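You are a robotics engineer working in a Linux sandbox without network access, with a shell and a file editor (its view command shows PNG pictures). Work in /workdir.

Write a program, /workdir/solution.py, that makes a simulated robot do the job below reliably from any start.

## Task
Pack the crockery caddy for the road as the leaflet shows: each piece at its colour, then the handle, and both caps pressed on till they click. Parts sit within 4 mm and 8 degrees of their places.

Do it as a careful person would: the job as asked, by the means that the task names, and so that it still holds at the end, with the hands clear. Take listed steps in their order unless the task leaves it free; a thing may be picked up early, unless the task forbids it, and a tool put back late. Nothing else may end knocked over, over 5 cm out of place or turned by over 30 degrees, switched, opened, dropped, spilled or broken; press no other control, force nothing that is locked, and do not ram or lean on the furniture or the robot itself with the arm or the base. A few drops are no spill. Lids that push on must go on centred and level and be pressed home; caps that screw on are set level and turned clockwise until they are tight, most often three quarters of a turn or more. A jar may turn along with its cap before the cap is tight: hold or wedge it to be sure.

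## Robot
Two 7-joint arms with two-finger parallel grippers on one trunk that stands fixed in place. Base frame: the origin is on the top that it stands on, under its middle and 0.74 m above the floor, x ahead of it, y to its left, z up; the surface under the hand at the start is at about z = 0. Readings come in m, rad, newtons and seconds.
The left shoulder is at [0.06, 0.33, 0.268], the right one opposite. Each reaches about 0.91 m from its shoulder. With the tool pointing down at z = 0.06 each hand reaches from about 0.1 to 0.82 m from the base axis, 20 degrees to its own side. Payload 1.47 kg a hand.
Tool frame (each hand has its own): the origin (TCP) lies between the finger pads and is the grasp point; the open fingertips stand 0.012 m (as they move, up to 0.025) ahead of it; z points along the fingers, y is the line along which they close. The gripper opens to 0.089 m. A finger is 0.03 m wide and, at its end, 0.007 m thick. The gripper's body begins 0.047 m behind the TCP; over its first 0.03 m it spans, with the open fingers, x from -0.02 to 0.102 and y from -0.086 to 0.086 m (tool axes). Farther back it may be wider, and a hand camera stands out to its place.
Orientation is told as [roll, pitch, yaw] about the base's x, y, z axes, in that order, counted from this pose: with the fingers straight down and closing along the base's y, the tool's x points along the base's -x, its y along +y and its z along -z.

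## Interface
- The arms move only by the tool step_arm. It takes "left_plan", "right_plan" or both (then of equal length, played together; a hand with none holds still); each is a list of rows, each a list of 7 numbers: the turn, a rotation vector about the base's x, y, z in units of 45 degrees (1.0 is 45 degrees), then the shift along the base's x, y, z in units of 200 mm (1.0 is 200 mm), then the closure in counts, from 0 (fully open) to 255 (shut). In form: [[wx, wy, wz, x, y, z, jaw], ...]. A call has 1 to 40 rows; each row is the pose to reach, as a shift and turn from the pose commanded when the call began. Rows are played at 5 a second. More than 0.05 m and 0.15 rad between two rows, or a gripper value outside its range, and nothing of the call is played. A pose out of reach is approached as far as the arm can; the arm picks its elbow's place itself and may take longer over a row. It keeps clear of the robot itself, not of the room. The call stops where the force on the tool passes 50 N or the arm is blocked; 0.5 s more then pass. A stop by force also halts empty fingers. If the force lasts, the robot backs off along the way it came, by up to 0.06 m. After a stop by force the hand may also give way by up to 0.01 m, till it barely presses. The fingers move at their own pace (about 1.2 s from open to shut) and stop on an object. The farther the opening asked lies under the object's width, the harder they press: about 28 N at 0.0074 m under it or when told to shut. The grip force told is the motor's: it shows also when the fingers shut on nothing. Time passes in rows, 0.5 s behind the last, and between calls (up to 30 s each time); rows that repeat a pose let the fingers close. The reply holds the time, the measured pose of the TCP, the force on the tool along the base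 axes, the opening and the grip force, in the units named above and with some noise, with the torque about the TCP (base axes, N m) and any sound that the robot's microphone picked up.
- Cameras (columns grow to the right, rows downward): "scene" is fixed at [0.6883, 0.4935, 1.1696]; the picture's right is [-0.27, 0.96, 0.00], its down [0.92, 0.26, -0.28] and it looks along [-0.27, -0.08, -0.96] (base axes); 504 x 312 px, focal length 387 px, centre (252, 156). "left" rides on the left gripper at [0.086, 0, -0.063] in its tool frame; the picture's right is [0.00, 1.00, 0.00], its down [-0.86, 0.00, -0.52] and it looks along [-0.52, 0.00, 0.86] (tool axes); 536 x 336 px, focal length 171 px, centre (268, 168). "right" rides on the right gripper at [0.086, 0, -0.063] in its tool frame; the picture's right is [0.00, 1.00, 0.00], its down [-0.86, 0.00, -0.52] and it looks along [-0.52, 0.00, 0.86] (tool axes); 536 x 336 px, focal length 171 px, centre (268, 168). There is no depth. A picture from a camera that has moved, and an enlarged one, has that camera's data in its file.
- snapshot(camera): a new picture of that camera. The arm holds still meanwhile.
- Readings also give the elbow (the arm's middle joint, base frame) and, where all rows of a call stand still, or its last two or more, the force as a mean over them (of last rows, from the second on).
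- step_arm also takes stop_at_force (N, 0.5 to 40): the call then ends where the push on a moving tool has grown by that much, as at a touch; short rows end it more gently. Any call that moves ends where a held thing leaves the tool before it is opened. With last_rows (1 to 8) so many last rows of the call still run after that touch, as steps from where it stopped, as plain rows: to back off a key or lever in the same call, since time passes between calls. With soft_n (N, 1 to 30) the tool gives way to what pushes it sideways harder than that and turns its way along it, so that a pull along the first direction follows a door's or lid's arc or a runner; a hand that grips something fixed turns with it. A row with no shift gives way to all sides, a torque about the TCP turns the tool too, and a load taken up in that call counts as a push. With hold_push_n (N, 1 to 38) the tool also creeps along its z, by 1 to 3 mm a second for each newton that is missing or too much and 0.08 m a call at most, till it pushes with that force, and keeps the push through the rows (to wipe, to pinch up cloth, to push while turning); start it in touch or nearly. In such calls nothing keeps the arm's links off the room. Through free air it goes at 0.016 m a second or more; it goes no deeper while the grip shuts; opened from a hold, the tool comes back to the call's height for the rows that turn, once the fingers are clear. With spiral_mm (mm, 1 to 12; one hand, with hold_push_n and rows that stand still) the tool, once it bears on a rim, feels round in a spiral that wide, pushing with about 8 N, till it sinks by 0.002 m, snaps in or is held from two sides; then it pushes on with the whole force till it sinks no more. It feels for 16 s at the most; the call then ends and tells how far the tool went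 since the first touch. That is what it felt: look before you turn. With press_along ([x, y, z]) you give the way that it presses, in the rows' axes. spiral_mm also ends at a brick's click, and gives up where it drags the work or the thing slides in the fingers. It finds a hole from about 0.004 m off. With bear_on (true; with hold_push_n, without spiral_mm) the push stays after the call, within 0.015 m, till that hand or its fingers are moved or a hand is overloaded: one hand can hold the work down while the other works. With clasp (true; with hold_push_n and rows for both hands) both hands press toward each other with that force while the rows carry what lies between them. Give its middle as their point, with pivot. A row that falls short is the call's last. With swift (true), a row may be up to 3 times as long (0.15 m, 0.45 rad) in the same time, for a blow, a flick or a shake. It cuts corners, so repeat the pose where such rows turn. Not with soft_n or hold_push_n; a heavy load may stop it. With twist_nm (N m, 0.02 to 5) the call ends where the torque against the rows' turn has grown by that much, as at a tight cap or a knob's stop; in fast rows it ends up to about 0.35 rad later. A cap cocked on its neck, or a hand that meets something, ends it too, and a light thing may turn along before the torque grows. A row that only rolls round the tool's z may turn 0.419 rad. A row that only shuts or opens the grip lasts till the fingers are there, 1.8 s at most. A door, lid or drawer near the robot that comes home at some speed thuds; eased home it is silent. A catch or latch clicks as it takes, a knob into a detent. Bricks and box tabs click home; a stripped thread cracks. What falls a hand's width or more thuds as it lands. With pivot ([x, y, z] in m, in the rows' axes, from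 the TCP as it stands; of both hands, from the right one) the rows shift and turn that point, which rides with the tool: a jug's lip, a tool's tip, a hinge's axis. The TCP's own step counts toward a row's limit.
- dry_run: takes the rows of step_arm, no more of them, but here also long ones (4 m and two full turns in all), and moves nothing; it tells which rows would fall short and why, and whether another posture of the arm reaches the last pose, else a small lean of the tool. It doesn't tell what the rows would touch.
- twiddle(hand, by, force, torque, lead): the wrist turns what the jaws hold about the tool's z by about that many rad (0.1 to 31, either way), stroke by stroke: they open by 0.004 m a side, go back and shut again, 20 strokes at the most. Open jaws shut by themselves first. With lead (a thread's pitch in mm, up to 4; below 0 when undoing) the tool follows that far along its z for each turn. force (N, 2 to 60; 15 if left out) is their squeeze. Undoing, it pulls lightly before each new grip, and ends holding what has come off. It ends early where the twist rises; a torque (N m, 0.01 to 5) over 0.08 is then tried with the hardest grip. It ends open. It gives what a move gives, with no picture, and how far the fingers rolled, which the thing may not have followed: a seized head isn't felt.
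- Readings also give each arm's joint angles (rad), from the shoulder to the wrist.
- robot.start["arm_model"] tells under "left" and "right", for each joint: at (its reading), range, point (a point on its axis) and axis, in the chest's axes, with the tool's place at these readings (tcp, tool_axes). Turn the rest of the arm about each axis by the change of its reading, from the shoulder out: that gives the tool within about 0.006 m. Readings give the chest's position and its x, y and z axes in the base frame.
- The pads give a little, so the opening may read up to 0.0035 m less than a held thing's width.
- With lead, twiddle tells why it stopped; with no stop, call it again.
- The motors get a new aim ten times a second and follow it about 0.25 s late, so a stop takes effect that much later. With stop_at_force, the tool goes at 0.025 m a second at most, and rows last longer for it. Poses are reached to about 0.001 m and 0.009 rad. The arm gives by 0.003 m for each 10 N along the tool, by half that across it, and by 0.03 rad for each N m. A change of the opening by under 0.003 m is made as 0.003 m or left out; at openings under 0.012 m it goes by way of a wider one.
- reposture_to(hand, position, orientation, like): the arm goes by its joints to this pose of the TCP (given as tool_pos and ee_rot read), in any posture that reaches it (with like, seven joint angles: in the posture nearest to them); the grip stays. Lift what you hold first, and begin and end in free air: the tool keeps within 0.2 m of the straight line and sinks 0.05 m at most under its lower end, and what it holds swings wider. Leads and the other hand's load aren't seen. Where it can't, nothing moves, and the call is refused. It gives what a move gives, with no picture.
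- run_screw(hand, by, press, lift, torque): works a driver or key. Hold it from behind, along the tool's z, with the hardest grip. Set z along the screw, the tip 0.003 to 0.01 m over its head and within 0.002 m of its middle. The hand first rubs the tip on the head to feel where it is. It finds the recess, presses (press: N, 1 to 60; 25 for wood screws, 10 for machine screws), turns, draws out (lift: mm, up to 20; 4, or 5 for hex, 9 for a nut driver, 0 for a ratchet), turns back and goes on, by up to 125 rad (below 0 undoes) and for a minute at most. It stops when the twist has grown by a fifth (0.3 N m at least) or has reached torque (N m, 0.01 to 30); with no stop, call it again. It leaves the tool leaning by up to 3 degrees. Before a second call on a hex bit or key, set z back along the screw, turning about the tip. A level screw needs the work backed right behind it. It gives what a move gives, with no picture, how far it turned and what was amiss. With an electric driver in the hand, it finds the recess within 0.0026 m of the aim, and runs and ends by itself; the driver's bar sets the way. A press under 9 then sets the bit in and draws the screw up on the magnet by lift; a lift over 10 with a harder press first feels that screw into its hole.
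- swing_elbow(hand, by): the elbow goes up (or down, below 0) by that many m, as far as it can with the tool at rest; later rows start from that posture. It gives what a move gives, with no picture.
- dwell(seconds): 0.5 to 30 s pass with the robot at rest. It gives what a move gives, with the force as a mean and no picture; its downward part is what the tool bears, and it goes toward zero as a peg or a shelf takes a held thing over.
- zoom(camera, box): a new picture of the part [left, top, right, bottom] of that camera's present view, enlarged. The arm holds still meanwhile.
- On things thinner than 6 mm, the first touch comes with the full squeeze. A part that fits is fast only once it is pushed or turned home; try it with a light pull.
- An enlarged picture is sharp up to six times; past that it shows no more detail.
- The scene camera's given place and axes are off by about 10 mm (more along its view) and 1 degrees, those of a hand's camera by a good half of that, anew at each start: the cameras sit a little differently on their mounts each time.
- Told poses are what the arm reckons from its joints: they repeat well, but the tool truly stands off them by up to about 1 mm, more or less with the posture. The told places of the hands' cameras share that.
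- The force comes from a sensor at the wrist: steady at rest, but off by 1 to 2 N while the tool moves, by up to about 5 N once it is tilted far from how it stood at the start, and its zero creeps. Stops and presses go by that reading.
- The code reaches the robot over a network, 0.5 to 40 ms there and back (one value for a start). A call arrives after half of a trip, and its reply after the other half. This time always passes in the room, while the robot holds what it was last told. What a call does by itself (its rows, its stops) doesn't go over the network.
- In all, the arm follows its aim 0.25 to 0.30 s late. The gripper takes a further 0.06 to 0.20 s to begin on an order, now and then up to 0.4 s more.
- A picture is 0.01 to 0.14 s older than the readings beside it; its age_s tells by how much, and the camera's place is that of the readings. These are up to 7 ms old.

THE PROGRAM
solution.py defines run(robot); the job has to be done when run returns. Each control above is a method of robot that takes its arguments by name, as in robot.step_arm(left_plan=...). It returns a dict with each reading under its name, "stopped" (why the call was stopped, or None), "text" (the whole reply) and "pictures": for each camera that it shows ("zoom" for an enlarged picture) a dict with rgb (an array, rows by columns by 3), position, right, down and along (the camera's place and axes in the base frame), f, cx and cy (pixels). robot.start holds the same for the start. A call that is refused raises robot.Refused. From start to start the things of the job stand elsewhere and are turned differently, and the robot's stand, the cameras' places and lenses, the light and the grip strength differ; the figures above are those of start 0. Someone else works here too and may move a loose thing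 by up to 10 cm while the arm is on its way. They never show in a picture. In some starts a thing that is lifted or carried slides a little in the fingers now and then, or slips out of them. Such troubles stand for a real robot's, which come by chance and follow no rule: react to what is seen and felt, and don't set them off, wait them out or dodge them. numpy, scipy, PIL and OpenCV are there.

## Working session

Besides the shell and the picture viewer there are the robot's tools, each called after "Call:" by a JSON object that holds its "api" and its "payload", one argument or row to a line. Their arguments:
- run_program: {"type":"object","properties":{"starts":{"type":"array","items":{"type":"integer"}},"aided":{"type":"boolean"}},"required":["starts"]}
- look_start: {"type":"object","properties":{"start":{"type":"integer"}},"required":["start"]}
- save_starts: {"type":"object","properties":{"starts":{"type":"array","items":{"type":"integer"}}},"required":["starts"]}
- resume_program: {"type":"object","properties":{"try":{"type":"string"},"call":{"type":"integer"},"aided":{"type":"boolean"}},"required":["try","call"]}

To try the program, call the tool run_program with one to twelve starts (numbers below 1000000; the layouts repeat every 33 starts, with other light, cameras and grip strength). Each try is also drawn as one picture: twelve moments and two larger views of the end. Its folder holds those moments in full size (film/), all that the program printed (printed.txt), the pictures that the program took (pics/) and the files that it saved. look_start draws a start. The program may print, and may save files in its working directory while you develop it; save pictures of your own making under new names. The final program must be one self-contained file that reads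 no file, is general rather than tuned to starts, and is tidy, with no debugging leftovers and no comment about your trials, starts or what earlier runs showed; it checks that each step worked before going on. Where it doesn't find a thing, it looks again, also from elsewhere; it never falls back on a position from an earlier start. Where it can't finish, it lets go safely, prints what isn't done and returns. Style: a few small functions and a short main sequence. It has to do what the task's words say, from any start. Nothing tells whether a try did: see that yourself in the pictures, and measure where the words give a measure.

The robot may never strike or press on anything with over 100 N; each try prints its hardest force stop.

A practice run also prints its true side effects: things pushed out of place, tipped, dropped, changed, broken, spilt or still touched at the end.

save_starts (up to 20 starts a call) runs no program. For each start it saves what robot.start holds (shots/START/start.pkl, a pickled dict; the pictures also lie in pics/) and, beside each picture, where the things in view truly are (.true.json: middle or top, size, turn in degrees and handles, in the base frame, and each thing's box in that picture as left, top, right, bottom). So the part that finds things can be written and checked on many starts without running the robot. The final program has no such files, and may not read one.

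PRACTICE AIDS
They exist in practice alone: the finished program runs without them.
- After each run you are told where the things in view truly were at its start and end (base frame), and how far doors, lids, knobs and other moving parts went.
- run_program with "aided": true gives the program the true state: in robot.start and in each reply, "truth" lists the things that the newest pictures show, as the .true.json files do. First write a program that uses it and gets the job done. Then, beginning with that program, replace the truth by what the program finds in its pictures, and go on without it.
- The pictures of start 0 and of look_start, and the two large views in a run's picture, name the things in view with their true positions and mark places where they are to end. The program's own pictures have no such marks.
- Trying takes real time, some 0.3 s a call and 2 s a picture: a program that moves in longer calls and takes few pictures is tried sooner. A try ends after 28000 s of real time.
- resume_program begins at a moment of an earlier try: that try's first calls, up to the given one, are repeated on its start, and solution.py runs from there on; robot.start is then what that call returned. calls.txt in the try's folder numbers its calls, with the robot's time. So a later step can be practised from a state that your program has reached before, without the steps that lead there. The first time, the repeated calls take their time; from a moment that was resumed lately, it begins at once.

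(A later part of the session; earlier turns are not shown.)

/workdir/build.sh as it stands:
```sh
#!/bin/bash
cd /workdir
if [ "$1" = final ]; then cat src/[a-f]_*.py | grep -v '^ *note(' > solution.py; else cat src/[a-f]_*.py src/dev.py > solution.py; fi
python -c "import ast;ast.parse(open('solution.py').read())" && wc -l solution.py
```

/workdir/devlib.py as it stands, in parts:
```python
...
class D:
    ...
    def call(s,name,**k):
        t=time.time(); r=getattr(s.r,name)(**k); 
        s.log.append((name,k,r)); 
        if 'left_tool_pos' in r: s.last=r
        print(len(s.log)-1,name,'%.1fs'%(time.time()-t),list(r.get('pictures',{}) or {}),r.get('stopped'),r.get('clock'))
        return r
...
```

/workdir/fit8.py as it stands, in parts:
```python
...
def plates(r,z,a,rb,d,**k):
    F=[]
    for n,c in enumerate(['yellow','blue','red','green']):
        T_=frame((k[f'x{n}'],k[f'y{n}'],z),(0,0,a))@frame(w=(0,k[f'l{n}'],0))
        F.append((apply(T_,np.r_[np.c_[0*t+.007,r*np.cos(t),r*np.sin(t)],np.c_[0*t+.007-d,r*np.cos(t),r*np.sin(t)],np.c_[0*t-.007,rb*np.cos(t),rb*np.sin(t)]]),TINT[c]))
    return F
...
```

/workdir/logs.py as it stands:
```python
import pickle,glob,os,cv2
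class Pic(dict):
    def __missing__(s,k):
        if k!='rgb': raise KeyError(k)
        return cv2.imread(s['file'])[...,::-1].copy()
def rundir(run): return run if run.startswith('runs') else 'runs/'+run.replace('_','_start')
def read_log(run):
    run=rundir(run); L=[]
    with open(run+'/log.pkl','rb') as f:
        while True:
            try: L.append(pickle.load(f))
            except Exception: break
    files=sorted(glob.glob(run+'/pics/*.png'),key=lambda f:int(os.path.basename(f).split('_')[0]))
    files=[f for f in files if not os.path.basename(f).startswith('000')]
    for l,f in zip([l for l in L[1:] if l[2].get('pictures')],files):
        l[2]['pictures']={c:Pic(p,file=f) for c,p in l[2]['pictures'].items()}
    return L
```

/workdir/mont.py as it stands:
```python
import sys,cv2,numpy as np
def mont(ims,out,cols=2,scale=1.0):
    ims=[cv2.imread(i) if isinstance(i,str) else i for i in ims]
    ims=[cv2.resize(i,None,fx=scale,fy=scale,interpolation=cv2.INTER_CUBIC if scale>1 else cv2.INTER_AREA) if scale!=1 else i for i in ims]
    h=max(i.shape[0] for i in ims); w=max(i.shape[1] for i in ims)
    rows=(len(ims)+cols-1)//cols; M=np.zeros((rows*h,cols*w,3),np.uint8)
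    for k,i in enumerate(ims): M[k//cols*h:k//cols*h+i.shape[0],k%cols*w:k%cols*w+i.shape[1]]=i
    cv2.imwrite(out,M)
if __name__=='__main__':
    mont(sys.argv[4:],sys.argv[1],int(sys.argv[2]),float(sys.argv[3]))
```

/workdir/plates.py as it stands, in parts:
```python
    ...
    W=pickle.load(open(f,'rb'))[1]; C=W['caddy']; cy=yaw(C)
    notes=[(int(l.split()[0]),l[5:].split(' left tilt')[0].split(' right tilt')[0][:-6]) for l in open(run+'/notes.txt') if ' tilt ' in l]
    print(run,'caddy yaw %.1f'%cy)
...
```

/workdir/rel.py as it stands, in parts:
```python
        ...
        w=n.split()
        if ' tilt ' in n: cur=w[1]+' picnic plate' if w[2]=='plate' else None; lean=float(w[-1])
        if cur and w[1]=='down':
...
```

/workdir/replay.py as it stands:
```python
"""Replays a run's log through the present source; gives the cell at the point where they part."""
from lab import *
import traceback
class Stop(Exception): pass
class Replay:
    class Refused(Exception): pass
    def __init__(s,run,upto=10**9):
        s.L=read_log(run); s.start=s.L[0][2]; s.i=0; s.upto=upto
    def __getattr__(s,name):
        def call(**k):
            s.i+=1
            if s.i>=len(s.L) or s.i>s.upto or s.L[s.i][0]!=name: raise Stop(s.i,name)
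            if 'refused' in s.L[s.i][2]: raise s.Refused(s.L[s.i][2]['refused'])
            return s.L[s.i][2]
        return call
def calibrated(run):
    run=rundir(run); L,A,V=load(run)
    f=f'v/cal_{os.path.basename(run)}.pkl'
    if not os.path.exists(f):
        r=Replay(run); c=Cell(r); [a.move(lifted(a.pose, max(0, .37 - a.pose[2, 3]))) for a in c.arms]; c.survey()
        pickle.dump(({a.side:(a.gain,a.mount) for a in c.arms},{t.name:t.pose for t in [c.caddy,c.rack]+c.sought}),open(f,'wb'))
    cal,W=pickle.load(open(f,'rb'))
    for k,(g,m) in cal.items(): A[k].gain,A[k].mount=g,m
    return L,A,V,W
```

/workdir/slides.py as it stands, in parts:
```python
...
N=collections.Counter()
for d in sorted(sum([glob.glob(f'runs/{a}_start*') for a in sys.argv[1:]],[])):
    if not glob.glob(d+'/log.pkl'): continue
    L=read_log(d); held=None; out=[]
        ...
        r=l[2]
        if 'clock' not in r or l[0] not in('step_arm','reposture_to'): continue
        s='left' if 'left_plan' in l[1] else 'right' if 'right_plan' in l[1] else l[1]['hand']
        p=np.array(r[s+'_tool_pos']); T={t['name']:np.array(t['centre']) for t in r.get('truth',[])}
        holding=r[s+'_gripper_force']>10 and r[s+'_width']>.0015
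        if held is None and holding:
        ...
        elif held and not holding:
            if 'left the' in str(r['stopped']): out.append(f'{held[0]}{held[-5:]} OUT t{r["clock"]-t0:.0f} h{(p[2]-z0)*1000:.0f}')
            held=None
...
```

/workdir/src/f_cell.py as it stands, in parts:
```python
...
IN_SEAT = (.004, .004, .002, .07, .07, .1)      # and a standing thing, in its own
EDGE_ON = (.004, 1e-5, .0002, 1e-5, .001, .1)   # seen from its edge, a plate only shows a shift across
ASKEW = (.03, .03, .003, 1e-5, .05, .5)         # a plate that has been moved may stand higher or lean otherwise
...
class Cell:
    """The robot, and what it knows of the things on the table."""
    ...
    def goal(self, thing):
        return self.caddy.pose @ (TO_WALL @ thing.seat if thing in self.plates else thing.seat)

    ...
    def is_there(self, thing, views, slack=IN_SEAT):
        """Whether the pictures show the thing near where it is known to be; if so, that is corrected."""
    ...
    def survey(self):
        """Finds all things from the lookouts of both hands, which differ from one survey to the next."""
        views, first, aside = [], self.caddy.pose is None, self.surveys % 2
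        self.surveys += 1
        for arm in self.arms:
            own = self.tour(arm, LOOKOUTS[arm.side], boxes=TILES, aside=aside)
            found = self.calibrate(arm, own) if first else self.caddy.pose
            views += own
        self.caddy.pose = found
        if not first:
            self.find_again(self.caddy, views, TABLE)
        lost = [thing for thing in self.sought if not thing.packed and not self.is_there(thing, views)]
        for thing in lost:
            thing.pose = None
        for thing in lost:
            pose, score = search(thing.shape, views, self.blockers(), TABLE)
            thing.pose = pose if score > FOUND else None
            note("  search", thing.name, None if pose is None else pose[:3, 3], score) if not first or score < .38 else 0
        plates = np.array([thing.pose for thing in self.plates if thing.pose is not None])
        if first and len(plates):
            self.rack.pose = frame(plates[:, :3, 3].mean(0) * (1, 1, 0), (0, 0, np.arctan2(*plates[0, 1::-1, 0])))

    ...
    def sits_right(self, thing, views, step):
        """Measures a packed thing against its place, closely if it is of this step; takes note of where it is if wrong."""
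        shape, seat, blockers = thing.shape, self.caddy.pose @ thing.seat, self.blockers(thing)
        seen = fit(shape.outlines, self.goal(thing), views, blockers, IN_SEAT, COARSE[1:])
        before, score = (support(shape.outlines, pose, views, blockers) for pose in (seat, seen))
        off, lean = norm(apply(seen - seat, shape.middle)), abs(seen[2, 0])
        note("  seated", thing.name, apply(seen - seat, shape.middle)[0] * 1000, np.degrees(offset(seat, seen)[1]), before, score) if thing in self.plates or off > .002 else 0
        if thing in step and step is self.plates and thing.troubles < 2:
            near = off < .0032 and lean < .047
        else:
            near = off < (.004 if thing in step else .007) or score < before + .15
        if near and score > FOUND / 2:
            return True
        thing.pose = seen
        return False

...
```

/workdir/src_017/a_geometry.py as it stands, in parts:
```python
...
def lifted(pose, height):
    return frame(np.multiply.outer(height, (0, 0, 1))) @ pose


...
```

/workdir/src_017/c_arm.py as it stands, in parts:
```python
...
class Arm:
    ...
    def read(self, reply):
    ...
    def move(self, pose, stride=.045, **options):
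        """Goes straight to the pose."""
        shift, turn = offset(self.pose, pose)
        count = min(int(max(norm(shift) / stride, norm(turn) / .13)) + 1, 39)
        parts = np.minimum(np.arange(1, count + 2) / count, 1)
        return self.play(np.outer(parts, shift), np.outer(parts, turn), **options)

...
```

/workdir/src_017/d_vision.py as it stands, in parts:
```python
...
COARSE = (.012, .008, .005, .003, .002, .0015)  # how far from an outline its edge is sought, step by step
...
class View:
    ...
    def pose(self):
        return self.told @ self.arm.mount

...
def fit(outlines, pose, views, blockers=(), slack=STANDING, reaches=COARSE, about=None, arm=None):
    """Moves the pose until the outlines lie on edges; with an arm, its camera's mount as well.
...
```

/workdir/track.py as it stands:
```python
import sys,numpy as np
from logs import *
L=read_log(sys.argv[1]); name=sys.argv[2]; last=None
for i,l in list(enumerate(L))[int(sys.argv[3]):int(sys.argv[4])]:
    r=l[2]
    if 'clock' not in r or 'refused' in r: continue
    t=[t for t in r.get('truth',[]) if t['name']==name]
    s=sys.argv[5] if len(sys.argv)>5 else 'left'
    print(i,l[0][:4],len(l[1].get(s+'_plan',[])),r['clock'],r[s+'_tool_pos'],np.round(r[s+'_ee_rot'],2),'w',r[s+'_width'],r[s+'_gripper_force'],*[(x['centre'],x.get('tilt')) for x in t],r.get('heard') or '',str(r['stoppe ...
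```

```bash
cd /workdir; cat lab.py | head -40; cat > t15.py <<'E'
# along-plane error of the plates after the survey, and after a refit with all views
from replay import *
import lab; lab.note=lambda *a:None
def errs(c,T):
    return [float((t.pose[:3,3]-T[t.name.replace(' plate',' picnic plate')])@t.pose[:3,1])*1000*np.sign(t.pose[:3,1]@c.plates[0].pose[:3,1]) for t in c.plates]
for run in sys.argv[1:]:
    r=Replay(rundir(run)); c=Cell(r); V=[]
    tour=c.tour
    def t2(*a,**k):
        v=tour(*a,**k); V.extend(v); return v
    c.tour=t2
    T={t['name']:np.array(t['centre']) for l in r.L[:80] for t in l[2].get('truth',[])}
    try:
        [a.move(lifted(a.pose, max(0, .37 - a.pose[2, 3]))) for a in c.arms]; c.survey()
    except Stop as e: print(run,'parted',e); continue
    P=np.array([T[k] for k in T if 'plate' in k and 'picnic' in k]); 
    out=[np.round((P-P.mean(0))@c.plates[0].pose[:3,1]*1000,1),np.round(errs(c,T),1)]
    first=[t.pose for t in c.plates]
    for views in (V,[v for v in V if v.arm.side=='left'],[v for v in V if v.arm.side=='right']):
        for t,p in zip(c.plates,first): t.pose=p
        for t in c.plates: c.is_there(t,views)
        out.append(np.round(errs(c,T),1))
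    print(run,*out,np.round(P.mean(0)[:2],2),flush=True)
E
export OMP_NUM_THREADS=1; (python t15.py 018_10 018_8 018_6 018_5 018_7 > v/a.txt 2>&1 & python t15.py 018_19 018_16 018_15 017_1 017_2 017_18 > v/b.txt 2>&1; wait); cat v/a.txt v/b.txt
```

```text
import pickle,types,json,time,glob,sys,os
import numpy as np
def note(*a): print(*[np.round(x,4) if isinstance(x,(np.ndarray,float)) else x for x in a])
exec(''.join(open(f).read() for f in sorted(glob.glob('/workdir/src/[a-f]_*.py'))))
from mont import mont
np.set_printoptions(precision=4,suppress=True,linewidth=200)
def truth(s):
    T={}
    for c in ('scene','left','right'):
        for t in json.load(open(f'/workdir/shots/{s}/pics/000_{c}.true.json'))['things']: T[t['name'].replace('picnic ','')]=t
    return T
from logs import *
class Views(dict):
    def __init__(s,L,A): s.L,s.A=L,A
    def __missing__(s,i):
        l=s.L[i]; a=s.A[l[1]['camera']]; a.read(readings(s.L,i)); p=list(l[2]['pictures'].values())[0]
        v=View(p,a,l[0]=='snapshot'); v.id=i; v.rgb=p['rgb']; return v
def readings(L,i):
    while 'left_ee_rot' not in L[i][2]: i-=1
    return L[i][2]
def load(run):
    L=read_log(run); robot=types.SimpleNamespace(start=L[0][2])
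    A={s:Arm(robot,s) for s in('left','right')}
    return L,A,Views(L,A)
def draw(v,items,raw=False):
    I=(v.rgb if raw else np.nan_to_num(v.image,nan=90).clip(0,255).astype(np.uint8))[...,::-1].copy()
    for outl,pose in items:
        for X,_ in outl:
            uv,d=v.project(apply(pose,X))
            if d.min()>.01: cv2.polylines(I,[np.clip(cv2.convexHull(uv.astype(np.float32))*16,-1e6,1e6).astype(np.int32)],True,(255,0,255),1,cv2.LINE_AA,4)
    cv2.putText(I,str(getattr(v,'id','')),(3,16),0,.55,(0,255,255))
    return I
def yaw(T): return np.degrees(np.arctan2(T[1,0],T[0,0]))
018_10 [-0.5  0.4 -0.5  0.5] [-0.7 -1.9 -0.3 -1.4] [-0.2 -0.9  0.2 -1. ] [ 0.1  2.4  0.2 -0.3] [-0.2 -1.2  0.2 -1.1] [ 0.25 -0.04]
018_8 [-0.5  0.5 -0.5  0.5] [-0.3 -0.7 -0.4 -1.2] [-0.6 -1.3 -0.7 -1.3] [ 0.3 -0.5  0.3 -0.5] [-0.7 -1.8 -1.  -1.4] [0.29 0.03]
018_6 [ 0.1 -0.6  0.2  0.3] [ 0.2  0.8  0.4 -0.1] [ 0.2  0.6  0.2 -0. ] [ 0.7  1.6  0.6 -0. ] [ 0.2  0.6  0.1 -0.1] [ 0.28 -0.01]
018_5 [-0.5  0.4 -0.3  0.3] [ 0.  -0.6  0.7 -1.5] [ 0.5 -0.3  0.6 -0.8] [ 0.8 -0.4  0.7  0.2] [ 0.5 -0.2  0.7 -0.5] [ 0.17 -0.01]
018_7 [ 0.4 -0.1  0.1 -0.4] [-0.7  0.2 -0.4  0.1] [-0.1  0.1  0.2  0.4] [-1.2 -0.7 -0.6 -0.1] [0.1 0.3 0.4 0.5] [ 0.29 -0.03]
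018_19 [-0.6  0.3 -0.3  0.6] [1.1 0.8 1.9 0.3] [1.3 1.1 2.  0.8] [ 0.5 -0.3  0.4 -0.8] [1.5 1.2 2.2 1.1] [ 0.21 -0.02]
018_16 [ 0.4 -0.3  0.3 -0.4] [-1.3 -1.7 -0.6 -0.8] [-1.2 -1.5 -0.5 -0.6] [-1.8 -1.6 -0.7 -1. ] [-1.1 -1.6 -0.4 -0.6] [ 0.26 -0.05]
018_15 [ 0.1 -0.4  0.4 -0.1] [-0.3  0.2  0.4  0.1] [0.4 1.  0.6 1. ] [-1.3 -1.2 -1.  -1.1] [0.7 0.9 0.8 1. ] [ 0.22 -0.  ]
017_1 [ 0.2  0.4 -0.4 -0.2] [-1.2 -1.4 -0.4 -0.7] [-0.8 -0.9  0.  -0.3] [-0.9 -0.9 -0.4 -0.2] [-0.8 -0.8  0.1 -0.2] [0.25 0.02]
017_2 [ 0.2  0.3 -0.4 -0.2] [-1.  -0.7  0.  -0.2] [-0.5 -0.8  0.2  0.1] [-0.9 -0.4 -0.1  0.2] [-0.4 -0.7  0.6  0.1] [ 0.23 -0.01]
017_18 [ 0.2  0.5 -0.5 -0.2] [-0.1 -0.   0.7  0.7] [0.1 0.3 1.1 1. ] [-0.5  0.1  0.7  0.7] [0.3 0.2 1.2 1. ] [ 0.28 -0.02]
```

```bash
cd /workdir; cp -r src src_018; python - <<'E'
import re
p='src/f_cell.py'; s=open(p).read()
s=s.replace("""EDGE_ON = (.004""","""IN_SLOT = (.004, .004, .002, 1e-5, .07, .1)     # a plate's roll does not show
EDGE_ON = (.004""")
s=s.replace("seen = fit(shape.outlines, self.goal(thing), views, blockers, IN_SEAT, COARSE[1:])",
"seen = fit(shape.outlines, self.goal(thing), views, blockers, IN_SLOT if thing in self.plates else IN_SEAT, COARSE[1:])")
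s=s.replace("""        plates = np.array([thing.pose for thing in self.plates if thing.pose is not None])
        if first and len(plates):
""","""        plates = np.array([thing.pose for thing in self.plates if self.is_there(thing, views)])    # they hide one another
        if first and len(plates):
""")
open(p,'w').write(s)
E
grep -n "they hide" -B8 -A4 src/f_cell.py; grep -n "TO_WALL" src/*.py
```

```text
156-            self.find_again(self.caddy, views, TABLE)
157-        lost = [thing for thing in self.sought if not thing.packed and not self.is_there(thing, views)]
158-        for thing in lost:
159-            thing.pose = None
160-        for thing in lost:
161-            pose, score = search(thing.shape, views, self.blockers(), TABLE)
162-            thing.pose = pose if score > FOUND else None
163-            note("  search", thing.name, None if pose is None else pose[:3, 3], score) if not first or score < .38 else 0
164:        plates = np.array([thing.pose for thing in self.plates if self.is_there(thing, views)])    # they hide one another
165-        if first and len(plates):
166-            self.rack.pose = frame(plates[:, :3, 3].mean(0) * (1, 1, 0), (0, 0, np.arctan2(*plates[0, 1::-1, 0])))
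167-
168-    def find_again(self, thing, views, area):
src/f_cell.py:20:TO_WALL = frame((0, -.0027, .033), (-.03, 0, 0)) @ frame((0, 0, -.033))
src/f_cell.py:51:        return self.caddy.pose @ (TO_WALL @ thing.seat if thing in self.plates else thing.seat)
```

```bash
cd /workdir; ./build.sh
```

```text
1417 solution.py
```

Call:
{"api": "run_program", "payload": {
  "starts": [42,44,45,46,47,50,37,33],
  "aided": true
}}

```text
start 42: the program ran to its end; ended at 1595 s after 1193 calls; force stops 0; side effects: none; picture: runs/019_start42/film.png
truly, at the start (base frame, m): red picnic plate middle [0.186, -0.024, 0.089], turned 77.0 degrees; red picnic cup middle [0.353, 0.76, 0.043], turned -95.0 degrees; red egg cup middle [0.501, 0.114, 0.019], turned -163.0 degrees; red picnic spoon middle [0.492, 0.531, 0.073], turned -157.0 degrees; yellow picnic plate middle [0.17, -0.094, 0.089], turned 77.0 degrees; yellow picnic cup middle [0.342, 0.602, 0.043], turned 37.0 degrees; yellow egg cup middle [0.465, -0.139, 0.019], turned -78.0 degrees; yellow picnic spoon middle [0.496, 0.667, 0.073], turned 86.0 degrees; green picnic plate middle [0.194, 0.011, 0.089], turned 77.0 degrees; green picnic cup middle [0.217, 0.579, 0.043], turned -80.0 degrees; green egg cup middle [0.406, 0.062, 0.019], turned 173.0 degrees; green picnic spoon middle [0.475, 0.775, 0.073], turned -31.0 degrees; blue picnic plate middle [0.178, -0.059, 0.089], turned 77.0 degrees; blue picnic cup middle [0.213, 0.78, 0.043], turned -153.0 degrees; blue egg cup middle [0.502, 0.012, 0.019], turned 70.0 degrees; blue picnic spoon middle [0.507, 0.603, 0.073], turned -166.0 degrees
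truly, at the end (base frame, m): red picnic plate middle [0.267, 0.244, 0.092], turned 179.0 degrees; red picnic cup middle [0.218, 0.174, 0.051], turned 47.0 degrees; red egg cup middle [0.422, 0.176, 0.027], turned -140.0 degrees; red picnic spoon middle [0.379, 0.247, 0.081], turned 90.0 degrees; yellow picnic plate middle [0.268, 0.28, 0.092], turned 179.0 degrees; yellow picnic cup middle [0.294, 0.175, 0.051], turned 74.0 degrees; yellow egg cup middle [0.365, 0.175, 0.027], turned -125.0 degrees; yellow picnic spoon middle [0.378, 0.282, 0.081], turned 90.0 degrees; green picnic plate middle [0.268, 0.316, 0.092], turned 172.0 degrees; green picnic cup middle [0.294, 0.426, 0.051], turned -31.0 degrees; green egg cup middle [0.364, 0.426, 0.027], turned -63.0 degrees; green picnic spoon middle [0.377, 0.317, 0.081], turned 90.0 degrees; blue picnic plate middle [0.267, 0.352, 0.092], turned 179.0 degrees; blue picnic cup middle [0.218, 0.425, 0.051], turned 19.0 degrees; blue egg cup middle [0.423, 0.425, 0.027], turned 75.0 degrees; blue picnic spoon middle [0.378, 0.354, 0.081], turned 90.0 degrees
yellow plate: it does not sit right
blue cup: it slipped out of the fingers
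handle: it slipped out of the fingers
not done: nothing
real s 2413 cpu s 387 MB 362

start 44: the program ran to its end; ended at 1261 s after 911 calls; force stops 0; side effects: none; picture: runs/019_start44/film.png
truly, at the start (base frame, m): red picnic plate middle [0.2, -0.008, 0.089], turned 68.0 degrees; red picnic cup middle [0.205, 0.647, 0.043], turned -124.0 degrees; red egg cup middle [0.497, 0.022, 0.019], turned 172.0 degrees; red picnic spoon middle [0.505, 0.7, 0.073], turned -8.0 degrees; yellow picnic plate middle [0.173, -0.075, 0.089], turned 68.0 degrees; yellow picnic cup middle [0.328, 0.763, 0.043], turned 32.0 degrees; yellow egg cup middle [0.496, -0.174, 0.019], turned -141.0 degrees; yellow picnic spoon middle [0.256, 0.507, 0.073], turned 20.0 degrees; green picnic plate middle [0.213, 0.025, 0.089], turned 68.0 degrees; green picnic cup middle [0.122, 0.44, 0.043], turned 6.0 degrees; green egg cup middle [0.282, -0.209, 0.019], turned 163.0 degrees; green picnic spoon middle [0.491, 0.497, 0.073], turned 113.0 degrees; blue picnic plate middle [0.187, -0.042, 0.089], turned 68.0 degrees; blue picnic cup middle [0.305, 0.649, 0.043], turned -24.0 degrees; blue egg cup middle [0.351, 0.008, 0.019], turned 88.0 degrees; blue picnic spoon middle [0.272, 0.561, 0.073], turned 1.0 degrees
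truly, at the end (base frame, m): red picnic plate middle [0.268, 0.244, 0.092], turned 179.0 degrees; red picnic cup middle [0.221, 0.175, 0.051], turned -2.0 degrees; red egg cup middle [0.423, 0.175, 0.027], turned 116.0 degrees; red picnic spoon middle [0.379, 0.247, 0.081], turned 90.0 degrees; yellow picnic plate middle [0.269, 0.28, 0.092], turned 179.0 degrees; yellow picnic cup middle [0.292, 0.175, 0.051], turned -4.0 degrees; yellow egg cup middle [0.366, 0.176, 0.027], turned 149.0 degrees; yellow picnic spoon middle [0.378, 0.281, 0.081], turned 90.0 degrees; green picnic plate middle [0.269, 0.316, 0.092], turned 179.0 degrees; green picnic cup middle [0.294, 0.426, 0.051], turned -22.0 degrees; green egg cup middle [0.365, 0.425, 0.027], turned 175.0 degrees; green picnic spoon middle [0.378, 0.317, 0.081], turned 90.0 degrees; blue picnic plate middle [0.268, 0.352, 0.092], turned 177.0 degrees; blue picnic cup middle [0.22, 0.425, 0.051], turned 33.0 degrees; blue egg cup middle [0.423, 0.425, 0.027], turned 114.0 degrees; blue picnic spoon middle [0.379, 0.355, 0.081], turned 90.0 degrees
not done: nothing
real s 1917 cpu s 232 MB 362

start 45: the program ran to its end; ended at 1239 s after 1065 calls; force stops 0; side effects: none; picture: runs/019_start45/film.png
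truly, at the start (base frame, m): red picnic plate middle [0.197, 0.03, 0.089], turned 96.0 degrees; red picnic cup middle [0.262, 0.675, 0.043], turned -23.0 degrees; red egg cup middle [0.178, -0.126, 0.019], turned -56.0 degrees; red picnic spoon middle [0.515, 0.463, 0.073], turned 10.0 degrees; yellow picnic plate middle [0.205, -0.042, 0.089], turned 96.0 degrees; yellow picnic cup middle [0.314, 0.536, 0.043], turned 123.0 degrees; yellow egg cup middle [0.352, -0.12, 0.019], turned -127.0 degrees; yellow picnic spoon middle [0.265, 0.759, 0.073], turned -158.0 degrees; green picnic plate middle [0.193, 0.066, 0.089], turned 96.0 degrees; green picnic cup middle [0.204, 0.549, 0.043], turned 105.0 degrees; green egg cup middle [0.41, 0.004, 0.019], turned -176.0 degrees; green picnic spoon middle [0.368, 0.662, 0.073], turned -69.0 degrees; blue picnic plate middle [0.201, -0.006, 0.089], turned 96.0 degrees; blue picnic cup middle [0.455, 0.745, 0.043], turned 17.0 degrees; blue egg cup middle [0.47, 0.089, 0.019], turned 46.0 degrees; blue picnic spoon middle [0.421, 0.823, 0.073], turned -72.0 degrees
truly, at the end (base frame, m): red picnic plate middle [0.268, 0.244, 0.092], turned 175.0 degrees; red picnic cup middle [0.218, 0.175, 0.051], turned 24.0 degrees; red egg cup middle [0.423, 0.174, 0.027], turned 24.0 degrees; red picnic spoon middle [0.379, 0.246, 0.081], turned 90.0 degrees; yellow picnic plate middle [0.268, 0.28, 0.092], turned 179.0 degrees; yellow picnic cup middle [0.294, 0.175, 0.051], turned 119.0 degrees; yellow egg cup middle [0.365, 0.175, 0.027], turned -101.0 degrees; yellow picnic spoon middle [0.481, 0.33, 0.015], turned 1.0 degrees; green picnic plate middle [0.269, 0.316, 0.092], turned 179.0 degrees; green picnic cup middle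 [0.293, 0.425, 0.051], turned 102.0 degrees; green egg cup middle [0.364, 0.424, 0.027], turned -45.0 degrees; green picnic spoon middle [0.378, 0.318, 0.081], turned 90.0 degrees; blue picnic plate middle [0.27, 0.352, 0.092], turned 179.0 degrees; blue picnic cup middle [0.219, 0.425, 0.051], turned 10.0 degrees; blue egg cup middle [0.424, 0.426, 0.027], turned 91.0 degrees; blue picnic spoon middle [0.379, 0.353, 0.081], turned 90.0 degrees
yellow spoon: it slipped out of the fingers
a step could not be finished
not done: yellow spoon, salt pot, handle, right cap, left cap
real s 1828 cpu s 227 MB 361

start 46: the program ran to its end; ended at 1241 s after 1087 calls; force stops 0; side effects: none; picture: runs/019_start46/film.png
truly, at the start (base frame, m): red picnic plate middle [0.188, -0.02, 0.089], turned 53.0 degrees; red picnic cup middle [0.29, 0.783, 0.043], turned 155.0 degrees; red egg cup middle [0.491, -0.062, 0.019], turned 43.0 degrees; red picnic spoon middle [0.176, 0.665, 0.073], turned -161.0 degrees; yellow picnic plate middle [0.145, -0.077, 0.089], turned 53.0 degrees; yellow picnic cup middle [0.3, 0.513, 0.043], turned -84.0 degrees; yellow egg cup middle [0.429, 0.046, 0.019], turned 140.0 degrees; yellow picnic spoon middle [0.512, 0.458, 0.073], turned -135.0 degrees; green picnic plate middle [0.21, 0.009, 0.089], turned 53.0 degrees; green picnic cup middle [0.412, 0.743, 0.043], turned -138.0 degrees; green egg cup middle [0.363, -0.036, 0.019], turned -95.0 degrees; green picnic spoon middle [0.163, 0.59, 0.073], turned 174.0 degrees; blue picnic plate middle [0.167, -0.048, 0.089], turned 53.0 degrees; blue picnic cup middle [0.263, 0.647, 0.043], turned 35.0 degrees; blue egg cup middle [0.51, 0.102, 0.019], turned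 105.0 degrees; blue picnic spoon middle [0.165, 0.718, 0.073], turned -139.0 degrees
truly, at the end (base frame, m): red picnic plate middle [0.269, 0.244, 0.092], turned 176.0 degrees; red picnic cup middle [0.22, 0.174, 0.051], turned -40.0 degrees; red egg cup middle [0.422, 0.176, 0.027], turned 68.0 degrees; red picnic spoon middle [0.179, 0.753, 0.006], turned 142.0 degrees; yellow picnic plate middle [0.269, 0.28, 0.092], turned 179.0 degrees; yellow picnic cup middle [0.294, 0.174, 0.051], turned 139.0 degrees; yellow egg cup middle [0.366, 0.175, 0.027], turned 177.0 degrees; yellow picnic spoon middle [0.378, 0.282, 0.081], turned 90.0 degrees; green picnic plate middle [0.269, 0.316, 0.092], turned 179.0 degrees; green picnic cup middle [0.294, 0.425, 0.051], turned -168.0 degrees; green egg cup middle [0.365, 0.425, 0.027], turned -65.0 degrees; green picnic spoon middle [0.144, 0.518, 0.006], turned -179.0 degrees; blue picnic plate middle [0.267, 0.352, 0.092], turned 178.0 degrees; blue picnic cup middle [0.219, 0.424, 0.051], turned 116.0 degrees; blue egg cup middle [0.423, 0.426, 0.027], turned 124.0 degrees; blue picnic spoon middle [0.271, 0.724, 0.006], turned -77.0 degrees
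blue cup: it slipped out of the fingers
a step could not be finished
not done: red spoon, green spoon, blue spoon, salt pot, handle, right cap, left cap
real s 2024 cpu s 404 MB 362

start 47: the program ran to its end; ended at 1273 s after 929 calls; force stops 0; side effects: none; picture: runs/019_start47/film.png
truly, at the start (base frame, m): red picnic plate middle [0.2, 0.036, 0.089], turned 94.0 degrees; red picnic cup middle [0.185, 0.556, 0.043], turned 63.0 degrees; red egg cup middle [0.449, 0.076, 0.019], turned -102.0 degrees; red picnic spoon middle [0.542, 0.428, 0.073], turned 178.0 degrees; yellow picnic plate middle [0.205, -0.036, 0.089], turned 94.0 degrees; yellow picnic cup middle [0.181, 0.654, 0.043], turned 164.0 degrees; yellow egg cup middle [0.413, 0.0, 0.019], turned -125.0 degrees; yellow picnic spoon middle [0.426, 0.783, 0.073], turned 140.0 degrees; green picnic plate middle [0.197, 0.072, 0.089], turned 94.0 degrees; green picnic cup middle [0.257, 0.775, 0.043], turned 67.0 degrees; green egg cup middle [0.442, -0.154, 0.019], turned 17.0 degrees; green picnic spoon middle [0.512, 0.508, 0.073], turned -60.0 degrees; blue picnic plate middle [0.203, 0.0, 0.089], turned 94.0 degrees; blue picnic cup middle [0.344, 0.549, 0.043], turned 111.0 degrees; blue egg cup middle [0.262, -0.125, 0.019], turned 158.0 degrees; blue picnic spoon middle [0.468, 0.709, 0.073], turned -83.0 degrees
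truly, at the end (base frame, m): red picnic plate middle [0.268, 0.244, 0.092], turned 177.0 degrees; red picnic cup middle [0.219, 0.174, 0.051], turned -81.0 degrees; red egg cup middle [0.423, 0.175, 0.027], turned -28.0 degrees; red picnic spoon middle [0.379, 0.246, 0.081], turned 90.0 degrees; yellow picnic plate middle [0.268, 0.281, 0.092], turned -178.0 degrees; yellow picnic cup middle [0.294, 0.174, 0.051], turned 156.0 degrees; yellow egg cup middle [0.366, 0.176, 0.027], turned -132.0 degrees; yellow picnic spoon middle [0.379, 0.282, 0.081], turned 91.0 degrees; green picnic plate middle [0.268, 0.316, 0.092], turned 179.0 degrees; green picnic cup middle [0.294, 0.425, 0.051], turned 19.0 degrees; green egg cup middle [0.366, 0.425, 0.027], turned -19.0 degrees; green picnic spoon middle [0.378, 0.317, 0.081], turned 90.0 degrees; blue picnic plate middle [0.268, 0.352, 0.092], turned 179.0 degrees; blue picnic cup middle [0.219, 0.426, 0.051], turned 97.0 degrees; blue egg cup middle [0.423, 0.426, 0.027], turned -141.0 degrees; blue picnic spoon middle [0.379, 0.354, 0.081], turned 90.0 degrees
green plate: it does not sit right
not done: nothing
real s 1883 cpu s 223 MB 362

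start 50: the program ran to its end; ended at 871 s after 825 calls; force stops 0; side effects: none; picture: runs/019_start50/film.png
truly, at the start (base frame, m): red picnic plate middle [0.265, 0.009, 0.089], turned 100.0 degrees; red picnic cup middle [0.192, 0.752, 0.043], turned 86.0 degrees; red egg cup middle [0.489, -0.168, 0.019], turned 52.0 degrees; red picnic spoon middle [0.529, 0.328, 0.073], turned 175.0 degrees; yellow picnic plate middle [0.276, -0.062, 0.089], turned 100.0 degrees; yellow picnic cup middle [0.293, 0.845, 0.043], turned 75.0 degrees; yellow egg cup middle [0.423, -0.01, 0.019], turned 171.0 degrees; yellow picnic spoon middle [0.461, 0.724, 0.073], turned -79.0 degrees; green picnic plate middle [0.259, 0.044, 0.089], turned 100.0 degrees; green picnic cup middle [0.189, 0.541, 0.043], turned -10.0 degrees; green egg cup middle [0.404, 0.075, 0.019], turned -104.0 degrees; green picnic spoon middle [0.268, 0.599, 0.073], turned 24.0 degrees; blue picnic plate middle [0.271, -0.027, 0.089], turned 100.0 degrees; blue picnic cup middle [0.344, 0.632, 0.043], turned 66.0 degrees; blue egg cup middle [0.505, 0.09, 0.019], turned 64.0 degrees; blue picnic spoon middle [0.401, 0.731, 0.073], turned -163.0 degrees
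truly, at the end (base frame, m): red picnic plate middle [0.267, 0.244, 0.092], turned 179.0 degrees; red picnic cup middle [0.406, 0.495, 0.046], turned 174.0 degrees; red egg cup middle [0.489, -0.168, 0.019], turned 52.0 degrees; red picnic spoon middle [0.529, 0.328, 0.073], turned 175.0 degrees; yellow picnic plate middle [0.268, 0.28, 0.092], turned 173.0 degrees; yellow picnic cup middle [0.293, 0.845, 0.043], turned 75.0 degrees; yellow egg cup middle [0.423, -0.01, 0.019], turned 171.0 degrees; yellow picnic spoon middle [0.461, 0.724, 0.073], turned -79.0 degrees; green picnic plate middle [0.267, 0.316, 0.092], turned 179.0 degrees; green picnic cup middle [0.189, 0.541, 0.043], turned -10.0 degrees; green egg cup middle [0.404, 0.075, 0.019], turned -104.0 degrees; green picnic spoon middle [0.268, 0.599, 0.073], turned 24.0 degrees; blue picnic plate middle [0.265, 0.351, 0.092], turned 166.0 degrees; blue picnic cup middle [0.344, 0.632, 0.043], turned 66.0 degrees; blue egg cup middle [0.505, 0.09, 0.019], turned 64.0 degrees; blue picnic spoon middle [0.401, 0.731, 0.073], turned -163.0 degrees
yellow plate: it slipped out of the fingers
red cup: it slipped out of the fingers
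red cup: the fingers did not close on it
red cup: the fingers did not close on it
red cup: the fingers did not close on it
red cup: the fingers did not close on it
a step could not be finished
not done: red cup, blue cup, yellow cup, green cup, red egg cup, yellow egg cup, green egg cup, blue egg cup, red spoon, yellow spoon, green spoon, blue spoon, salt pot, handle, right cap, left cap
real s 1375 cpu s 226 MB 362

start 37: the program ran to its end; ended at 1279 s after 917 calls; force stops 0; side effects: none; picture: runs/019_start37/film.png
truly, at the start (base frame, m): red picnic plate middle [0.251, -0.009, 0.089], turned 81.0 degrees; red picnic cup middle [0.203, 0.69, 0.043], turned 57.0 degrees; red egg cup middle [0.033, 0.114, 0.019], turned -14.0 degrees; red picnic spoon middle [0.345, 0.722, 0.073], turned -72.0 degrees; yellow picnic plate middle [0.24, -0.08, 0.089], turned 81.0 degrees; yellow picnic cup middle [0.462, 0.691, 0.043], turned 173.0 degrees; yellow egg cup middle [0.447, -0.178, 0.019], turned -124.0 degrees; yellow picnic spoon middle [0.461, 0.582, 0.073], turned 96.0 degrees; green picnic plate middle [0.256, 0.027, 0.089], turned 81.0 degrees; green picnic cup middle [0.289, 0.524, 0.043], turned 112.0 degrees; green egg cup middle [0.446, 0.035, 0.019], turned -26.0 degrees; green picnic spoon middle [0.003, 0.492, 0.073], turned -6.0 degrees; blue picnic plate middle [0.245, -0.045, 0.089], turned 81.0 degrees; blue picnic cup middle [0.19, 0.588, 0.043], turned 53.0 degrees; blue egg cup middle [0.46, 0.163, 0.019], turned 157.0 degrees; blue picnic spoon middle [0.282, 0.795, 0.073], turned 59.0 degrees
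truly, at the end (base frame, m): red picnic plate middle [0.227, 0.234, 0.092], turned 174.0 degrees; red picnic cup middle [0.173, 0.168, 0.051], turned -163.0 degrees; red egg cup middle [0.375, 0.153, 0.027], turned -57.0 degrees; red picnic spoon middle [0.336, 0.228, 0.081], turned 85.0 degrees; yellow picnic plate middle [0.228, 0.27, 0.092], turned 173.0 degrees; yellow picnic cup middle [0.246, 0.164, 0.051], turned 139.0 degrees; yellow egg cup middle [0.318, 0.157, 0.027], turned -154.0 degrees; yellow picnic spoon middle [0.339, 0.263, 0.081], turned 86.0 degrees; green picnic plate middle [0.231, 0.306, 0.092], turned 174.0 degrees; green picnic cup middle [0.265, 0.412, 0.051], turned 167.0 degrees; green egg cup middle [0.338, 0.407, 0.027], turned 26.0 degrees; green picnic spoon middle [0.342, 0.299, 0.081], turned 85.0 degrees; blue picnic plate middle [0.234, 0.342, 0.092], turned 173.0 degrees; blue picnic cup middle [0.191, 0.418, 0.051], turned 77.0 degrees; blue egg cup middle [0.394, 0.403, 0.027], turned 129.0 degrees; blue picnic spoon middle [0.344, 0.334, 0.081], turned 85.0 degrees
not done: nothing
real s 1975 cpu s 219 MB 361

start 33: the program ran to its end; ended at 1397 s after 1030 calls; force stops 0; side effects: none; picture: runs/019_start33/film.png
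truly, at the start (base frame, m): red picnic plate middle [0.358, 0.05, 0.089], turned 97.0 degrees; red picnic cup middle [0.261, 0.843, 0.043], turned -100.0 degrees; red egg cup middle [0.413, -0.149, 0.019], turned 158.0 degrees; yellow picnic plate middle [0.366, -0.022, 0.089], turned 97.0 degrees; yellow picnic cup middle [0.309, 0.566, 0.043], turned 67.0 degrees; yellow egg cup middle [0.221, -0.123, 0.019], turned -94.0 degrees; yellow picnic spoon middle [0.497, 0.579, 0.073], turned -15.0 degrees; green picnic plate middle [0.354, 0.086, 0.089], turned 97.0 degrees; green picnic cup middle [0.49, 0.77, 0.043], turned -142.0 degrees; green egg cup middle [0.498, -0.177, 0.019], turned 105.0 degrees; green picnic spoon middle [0.383, 0.706, 0.073], turned 178.0 degrees; blue picnic plate middle [0.362, 0.014, 0.089], turned 97.0 degrees; blue picnic cup middle [0.31, 0.658, 0.043], turned 166.0 degrees; blue egg cup middle [0.514, 0.025, 0.019], turned 123.0 degrees; blue picnic spoon middle [0.498, 0.639, 0.073], turned 133.0 degrees; salt pot middle [0.259, 0.727, 0.031], turned 4.0 degrees
truly, at the end (base frame, m): red picnic plate middle [0.267, 0.244, 0.092], turned 178.0 degrees; red picnic cup middle [0.22, 0.174, 0.051], turned 142.0 degrees; red egg cup middle [0.424, 0.176, 0.027], turned 99.0 degrees; red picnic spoon middle [0.378, 0.246, 0.081], turned 90.0 degrees; yellow picnic plate middle [0.266, 0.28, 0.092], turned 179.0 degrees; yellow picnic cup middle [0.292, 0.174, 0.051], turned 59.0 degrees; yellow egg cup middle [0.365, 0.176, 0.027], turned -55.0 degrees; yellow picnic spoon middle [0.378, 0.282, 0.081], turned 90.0 degrees; green picnic plate middle [0.268, 0.316, 0.092], turned 179.0 degrees; green picnic cup middle [0.293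, 0.425, 0.051], turned 121.0 degrees; green egg cup middle [0.364, 0.424, 0.027], turned -68.0 degrees; green picnic spoon middle [0.378, 0.318, 0.081], turned 90.0 degrees; blue picnic plate middle [0.267, 0.352, 0.092], turned 178.0 degrees; blue picnic cup middle [0.219, 0.424, 0.051], turned -23.0 degrees; blue egg cup middle [0.422, 0.425, 0.027], turned 112.0 degrees; blue picnic spoon middle [0.379, 0.354, 0.081], turned 90.0 degrees
blue cup: it is not where it was
not done: nothing
real s 2010 cpu s 233 MB 362
```

```bash
cd /workdir; export OMP_NUM_THREADS=1; python slides.py 019; python score.py 019; cat > t16.py <<'E'
import sys,glob,numpy as np
from logs import *
for d in sorted(sum([glob.glob(f'runs/{a}_start*') for a in sys.argv[1:]],[])):
    if not glob.glob(d+'/log.pkl'): continue
    L=read_log(d)
    for i,l in enumerate(L):
        r=l[2]
        if 'left the' in str(r.get('stopped')):
            s='left' if 'left_plan' in l[1] else 'right' if 'right_plan' in l[1] else l[1]['hand']
            j=i-1
            while not (L[j][0]=='step_arm' and L[j][2][s+'_gripper_force']>10 and L[j-1][2].get(s+'_gripper_force',99)<10): j-=1
            k=i-1
            while 'clock' not in L[k][2] or s+'_tool_pos' not in L[k][2]: k-=1
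            print(d[5:].replace('start',''),i,l[0][:4],'w%.3f'%L[j][2][s+'_width'],'t %.1f-%.1f'%(L[k][2]['clock']-L[j][2]['clock'],r['clock']-L[j][2]['clock']),'h %.0f>%.0f'%tuple(1000*(x[2][s+'_tool_pos'][2]-L[j][2][s+'_tool_pos'][2]) for x in (L[k],l)),'xy %.0f'%(1000*np.linalg.norm(np.subtract(r[s+'_tool_pos'],L[j][2][s+'_tool_pos'])[:2])),r['stopped'][:22],r.get('heard'))
E
python t16.py 007 008 009 010 011 012 013 014 015 016 017 018 019
```

```text
019_start33 rspoon -5 t16 h70; yspoon -4 t25 h12; bspoon -4 t4 h231
019_start42 gplate -5 t14 h69; bc cup OUT t3 h230; bspoon -3 t14 h69; ?? OUT t129 h-61
019_start45 rplate -4 t4 h226; rc cup -12 t2 h30; yspoon OUT t5 h238; gspoon -4 t3 h230
019_start46 rplate -6 t3 h226; bc cup OUT t5 h223
019_start50 yplate OUT t2 h30; gplate -4 t14 h70; rc cup OUT t8 h233
Counter({'plate': 35, 'cup': 33, 'egg': 28, 'spoon': 26, 'pot': 1})
 33 (-1.2 -1.5|2.0 l0) (-2.1 -1.5|2.6 l0) (0.1 -1.6|1.6 l0) (-0.8 -1.5|1.7 l0) others max 1.6 spoon tilt [0, 0, 0, 0]
 37 (0.6 -1.6|1.7 l0) (-1.1 -1.6|2.0 l0) (-0.9 -1.5|1.8 l0) (-0.6 -1.4|1.5 l0) others max 1.2 spoon tilt [0, 0, 0, 0]
 42 (-0.9 -2.1|2.3 l0) (0.1 -2.1|2.1 l0) (0.2 -2.1|2.1 l1) (-0.8 -2.1|2.2 l0) others max 1.6 spoon tilt [0, 0, 0, 0]
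 44 (-0.5 -2.2|2.2 l0) (0.5 -2.2|2.2 l0) (0.5 -2.2|2.2 l0) (-0.5 -2.2|2.2 l0) others max 1.5 spoon tilt [0, 0, 0, 0]
 45 (-9.8 -4.3|10.7 l1) (-9.2 -4.3|10.1 l0) (-7.5 -4.3|8.7 l0) (-5.8 -4.3|7.3 l0) others max 103.5 spoon tilt [0, 89, 0, 0]
 46 (13.5 -81.3|82.4 l1) (21.7 -82.3|85.1 l0) (29.8 -83.2|88.4 l0) (36.0 -83.7|91.1 l0) others max 440.2 spoon tilt [90, 0, 90, 90]
 47 (-0.6 -1.9|2.0 l0) (-0.6 -0.9|1.1 l0) (-0.6 -1.9|2.0 l0) (-0.5 -1.9|2.0 l0) others max 1.2 spoon tilt [0, 0, 0, 0]
 50 (118.5 -147.0|188.8 l0) (91.6 -159.0|183.5 l1) (63.4 -172.6|183.9 l0) (35.3 -187.7|191.0 l2) others max 481.3 spoon tilt [0, 0, 0, 0]Traceback (most recent call last):
  File "/workdir/t16.py", line 8, in <module>
    if 'left the' in str(r.get('stopped')):
                         ^^^^^
AttributeError: 'tuple' object has no attribute 'get'
```

```bash
cd /workdir; export OMP_NUM_THREADS=1; python t16.py 009 010 011 012 013 014 015 016 017 018 019; python track.py 019_45 "yellow picnic spoon" 0 0; grep -n TROUBLE runs/019_start*/notes.txt
```

```text
013_15 284 step w0.059 t 5.8-9.4 h 230>155 xy 339 stopped in row 2 (left thud
013_15 325 step w0.059 t 1.7-3.4 h 30>230 xy 0 stopped in row 6 (left thud
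013_16 337 step w0.059 t 1.6-3.2 h 30>200 xy 0 stopped in row 5 (left thud
013_3 186 step w0.003 t 0.0-1.5 h 0>30 xy 1 stopped in row 5 (left None
017_19 191 step w0.003 t 1.7-3.0 h 31>199 xy 0 stopped in row 5 (left None
017_19 373 step w0.003 t 0.0-1.8 h 0>30 xy 0 stopped in row 5 (left None
017_6 186 step w0.003 t 0.0-1.6 h 0>30 xy 0 stopped in row 5 (left None
017_6 697 step w0.034 t 1.7-3.0 h 30>179 xy 1 stopped in row 4 (left None
017_6 799 step w0.034 t 1.7-3.1 h 30>190 xy 0 stopped in row 5 (left None
018_15 163 repo w0.003 t 3.4-5.5 h 226>219 xy 158 stopped (left hand): t thud
018_16 162 step w0.003 t 1.6-2.8 h 31>149 xy 1 stopped in row 4 (left None
018_16 346 repo w0.058 t 3.6-5.2 h 230>260 xy 230 stopped (left hand): t thud, thud
018_19 160 step w0.003 t 0.0-1.6 h 0>30 xy 0 stopped in row 5 (left None
018_19 397 step w0.059 t 9.0-15.7 h 230>77 xy 422 stopped in row 4 (left None
019_42 331 step w0.059 t 1.7-3.4 h 30>230 xy 0 stopped in row 6 (left thud
019_42 918 step w0.012 t 0.0-2.1 h 0>31 xy 0 stopped in row 5 (left None
019_45 574 repo w0.008 t 3.4-5.4 h 229>238 xy 286 stopped (left hand): t thud, thud
019_46 277 repo w0.059 t 3.3-4.9 h 230>223 xy 58 stopped (left hand): t thud
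019_50 130 step w0.003 t 0.0-1.6 h 0>30 xy 0 stopped in row 5 (left None
019_50 348 repo w0.058 t 6.4-8.0 h 233>233 xy 464 stopped (left hand): t thud
runs/019_start33/notes.txt:52: 300 TROUBLE blue cup it is not where it was
runs/019_start42/notes.txt:58: 331 TROUBLE blue cup it slipped out of the fingers
runs/019_start42/notes.txt:212: 918 TROUBLE handle it slipped out of the fingers
runs/019_start45/notes.txt:123: 574 TROUBLE yellow spoon it slipped out of the fingers
runs/019_start46/notes.txt:47: 277 TROUBLE blue cup it slipped out of the fingers
runs/019_start50/notes.txt:15: 130 TROUBLE yellow plate it slipped out of the fingers
runs/019_start50/notes.txt:69: 348 TROUBLE red cup it slipped out of the fingers
runs/019_start50/notes.txt:97: 442 TROUBLE red cup the fingers did not close on it
runs/019_start50/notes.txt:124: 543 TROUBLE red cup the fingers did not close on it
runs/019_start50/notes.txt:151: 640 TROUBLE red cup the fingers did not close on it
runs/019_start50/notes.txt:178: 738 TROUBLE red cup the fingers did not close on it
```

```bash
cd /workdir; export OMP_NUM_THREADS=1; cat > t17.py <<'E'
import sys,glob,numpy as np
from logs import *
for d in sorted(sum([glob.glob(f'runs/{a}_start*') for a in sys.argv[1:]],[])):
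    if not glob.glob(d+'/notes.txt'): continue
    L=read_log(d); T={}; 
    notes=[(int(l.split()[0]),l[5:].split(' left tilt')[0].split(' right tilt')[0][:-6]) for l in open(d+'/notes.txt') if ' tilt ' in l]
    for i,l in enumerate(L):
        r=l[2]
        for t in r.get('truth',[]):
            p=np.array(t['centre']); q=T.get(t['name'])
            if q is not None and abs(p[2]-q[0][2])<.001 and np.linalg.norm(p-q[0])>.015 and p[2]<.09 and t.get('tilt',0)==q[2] and 'left_tool_pos' in r:
                print(d[5:].replace('start',''),q[1],i,l[0][:4],t['name'],'moved %.0f'%(1000*np.linalg.norm(p-q[0])),'hand at %.0f'%(1000*np.linalg.norm(r['left_tool_pos']-q[0])),'grip',r['left_gripper_force'],'doing',([n for k,n in notes if k<=i] or ['survey'])[-1])
            T[t['name']]=p,i,t.get('tilt',0)
E
python t17.py 011 012 013 017 018 019 | head -50; grep -h doubt runs/01[1-9]*/notes.txt | awk '$6+0>0.3 || $7+0>0.3' | cut -c1-70 | head -30
```

```text
011_6 536 537 step yellow egg cup moved 64 hand at 68 grip 0.0 doing yellow egg cup
013_14 266 267 step blue picnic cup moved 62 hand at 95 grip 0.0 doing blue cup
013_16 337 338 step green picnic cup moved 85 hand at 277 grip 22.6 doing green cup
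013_17 470 471 step blue egg cup moved 100 hand at 76 grip 0.1 doing blue egg cup
013_3 526 527 step yellow picnic cup moved 57 hand at 96 grip 0.0 doing yellow cup
013_4 233 234 step red picnic cup moved 62 hand at 96 grip 0.0 doing red cup
017_3 294 295 step yellow picnic cup moved 68 hand at 86 grip 0.0 doing yellow cup
018_10 383 384 step yellow picnic cup moved 82 hand at 86 grip 0.1 doing yellow cup
018_16 346 347 step red picnic cup moved 55 hand at 329 grip 20.2 doing red cup
018_19 370 371 step blue picnic cup moved 52 hand at 85 grip 0.0 doing blue cup
018_6 323 324 step green picnic cup moved 59 hand at 86 grip 0.0 doing green cup
018_7 230 231 step red picnic cup moved 78 hand at 85 grip 0.0 doing red cup
019_33 297 298 step blue picnic cup moved 57 hand at 85 grip 0.2 doing blue cup
019_45 267 268 step blue picnic cup moved 68 hand at 86 grip 0.0 doing blue cup
 403   doubt spoon stand 0.000 0.329 [0.8 -63.0 -0.0]
 547   doubt yellow egg cup 0.000 0.730 [-77.0 -9.9 0.0]
 572   doubt caddy 0.142 0.458 [-5.0 2.8 0.0]
 676   doubt caddy 0.144 0.396 [-7.5 1.0 -0.0]
 744   doubt caddy 0.146 0.395 [-6.9 0.6 0.0]
 784   doubt caddy 0.147 0.394 [-6.8 0.5 -0.0]
1073   doubt spoon stand 0.000 0.379 [125.8 -90.7 -0.0]
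1073   doubt handle 0.110 0.212 [-27.7 7.4 -0.0]
1083   doubt handle 0.091 0.253 [-88.0 36.1 -0.0]
1114   doubt spoon stand 0.139 0.380 [-37.2 0.8 0.0]
1135   doubt handle 0.095 0.246 [-100.9 21.1 -0.0]
 269   doubt blue cup 0.112 0.834 [-51.6 34.5 0.0]
 473   doubt blue egg cup 0.000 0.625 [-94.3 -31.0 0.0]
 529   doubt yellow cup 0.064 0.740 [18.8 54.3 0.0]
 236   doubt red cup 0.006 0.689 [62.6 4.1 -0.0]
 168   doubt caddy 0.076 0.085 [-53.9 121.8 -0.0]
 381   doubt green plate 0.011 0.395 [35.3 -7.6 -2.9]
 297   doubt yellow cup 0.032 0.627 [-54.2 45.0 -0.0]
 386   doubt yellow cup 0.049 0.859 [57.1 59.0 0.0]
 373   doubt blue cup 0.038 0.626 [-32.4 42.7 -0.0]
 326   doubt green cup 0.061 0.740 [-43.7 -40.0 0.0]
 233   doubt red cup 0.103 0.873 [-75.3 19.5 -0.0]
 228   doubt blue plate 0.089 0.674 [-0.5 2.2 2.0]
 511   doubt blue cup 0.124 0.505 [-5.2 3.3 -0.0]
 695   doubt salt pot 0.084 0.735 [23.1 71.0 -0.0]
 270   doubt blue cup 0.000 0.844 [-66.0 -19.0 -0.0]
```

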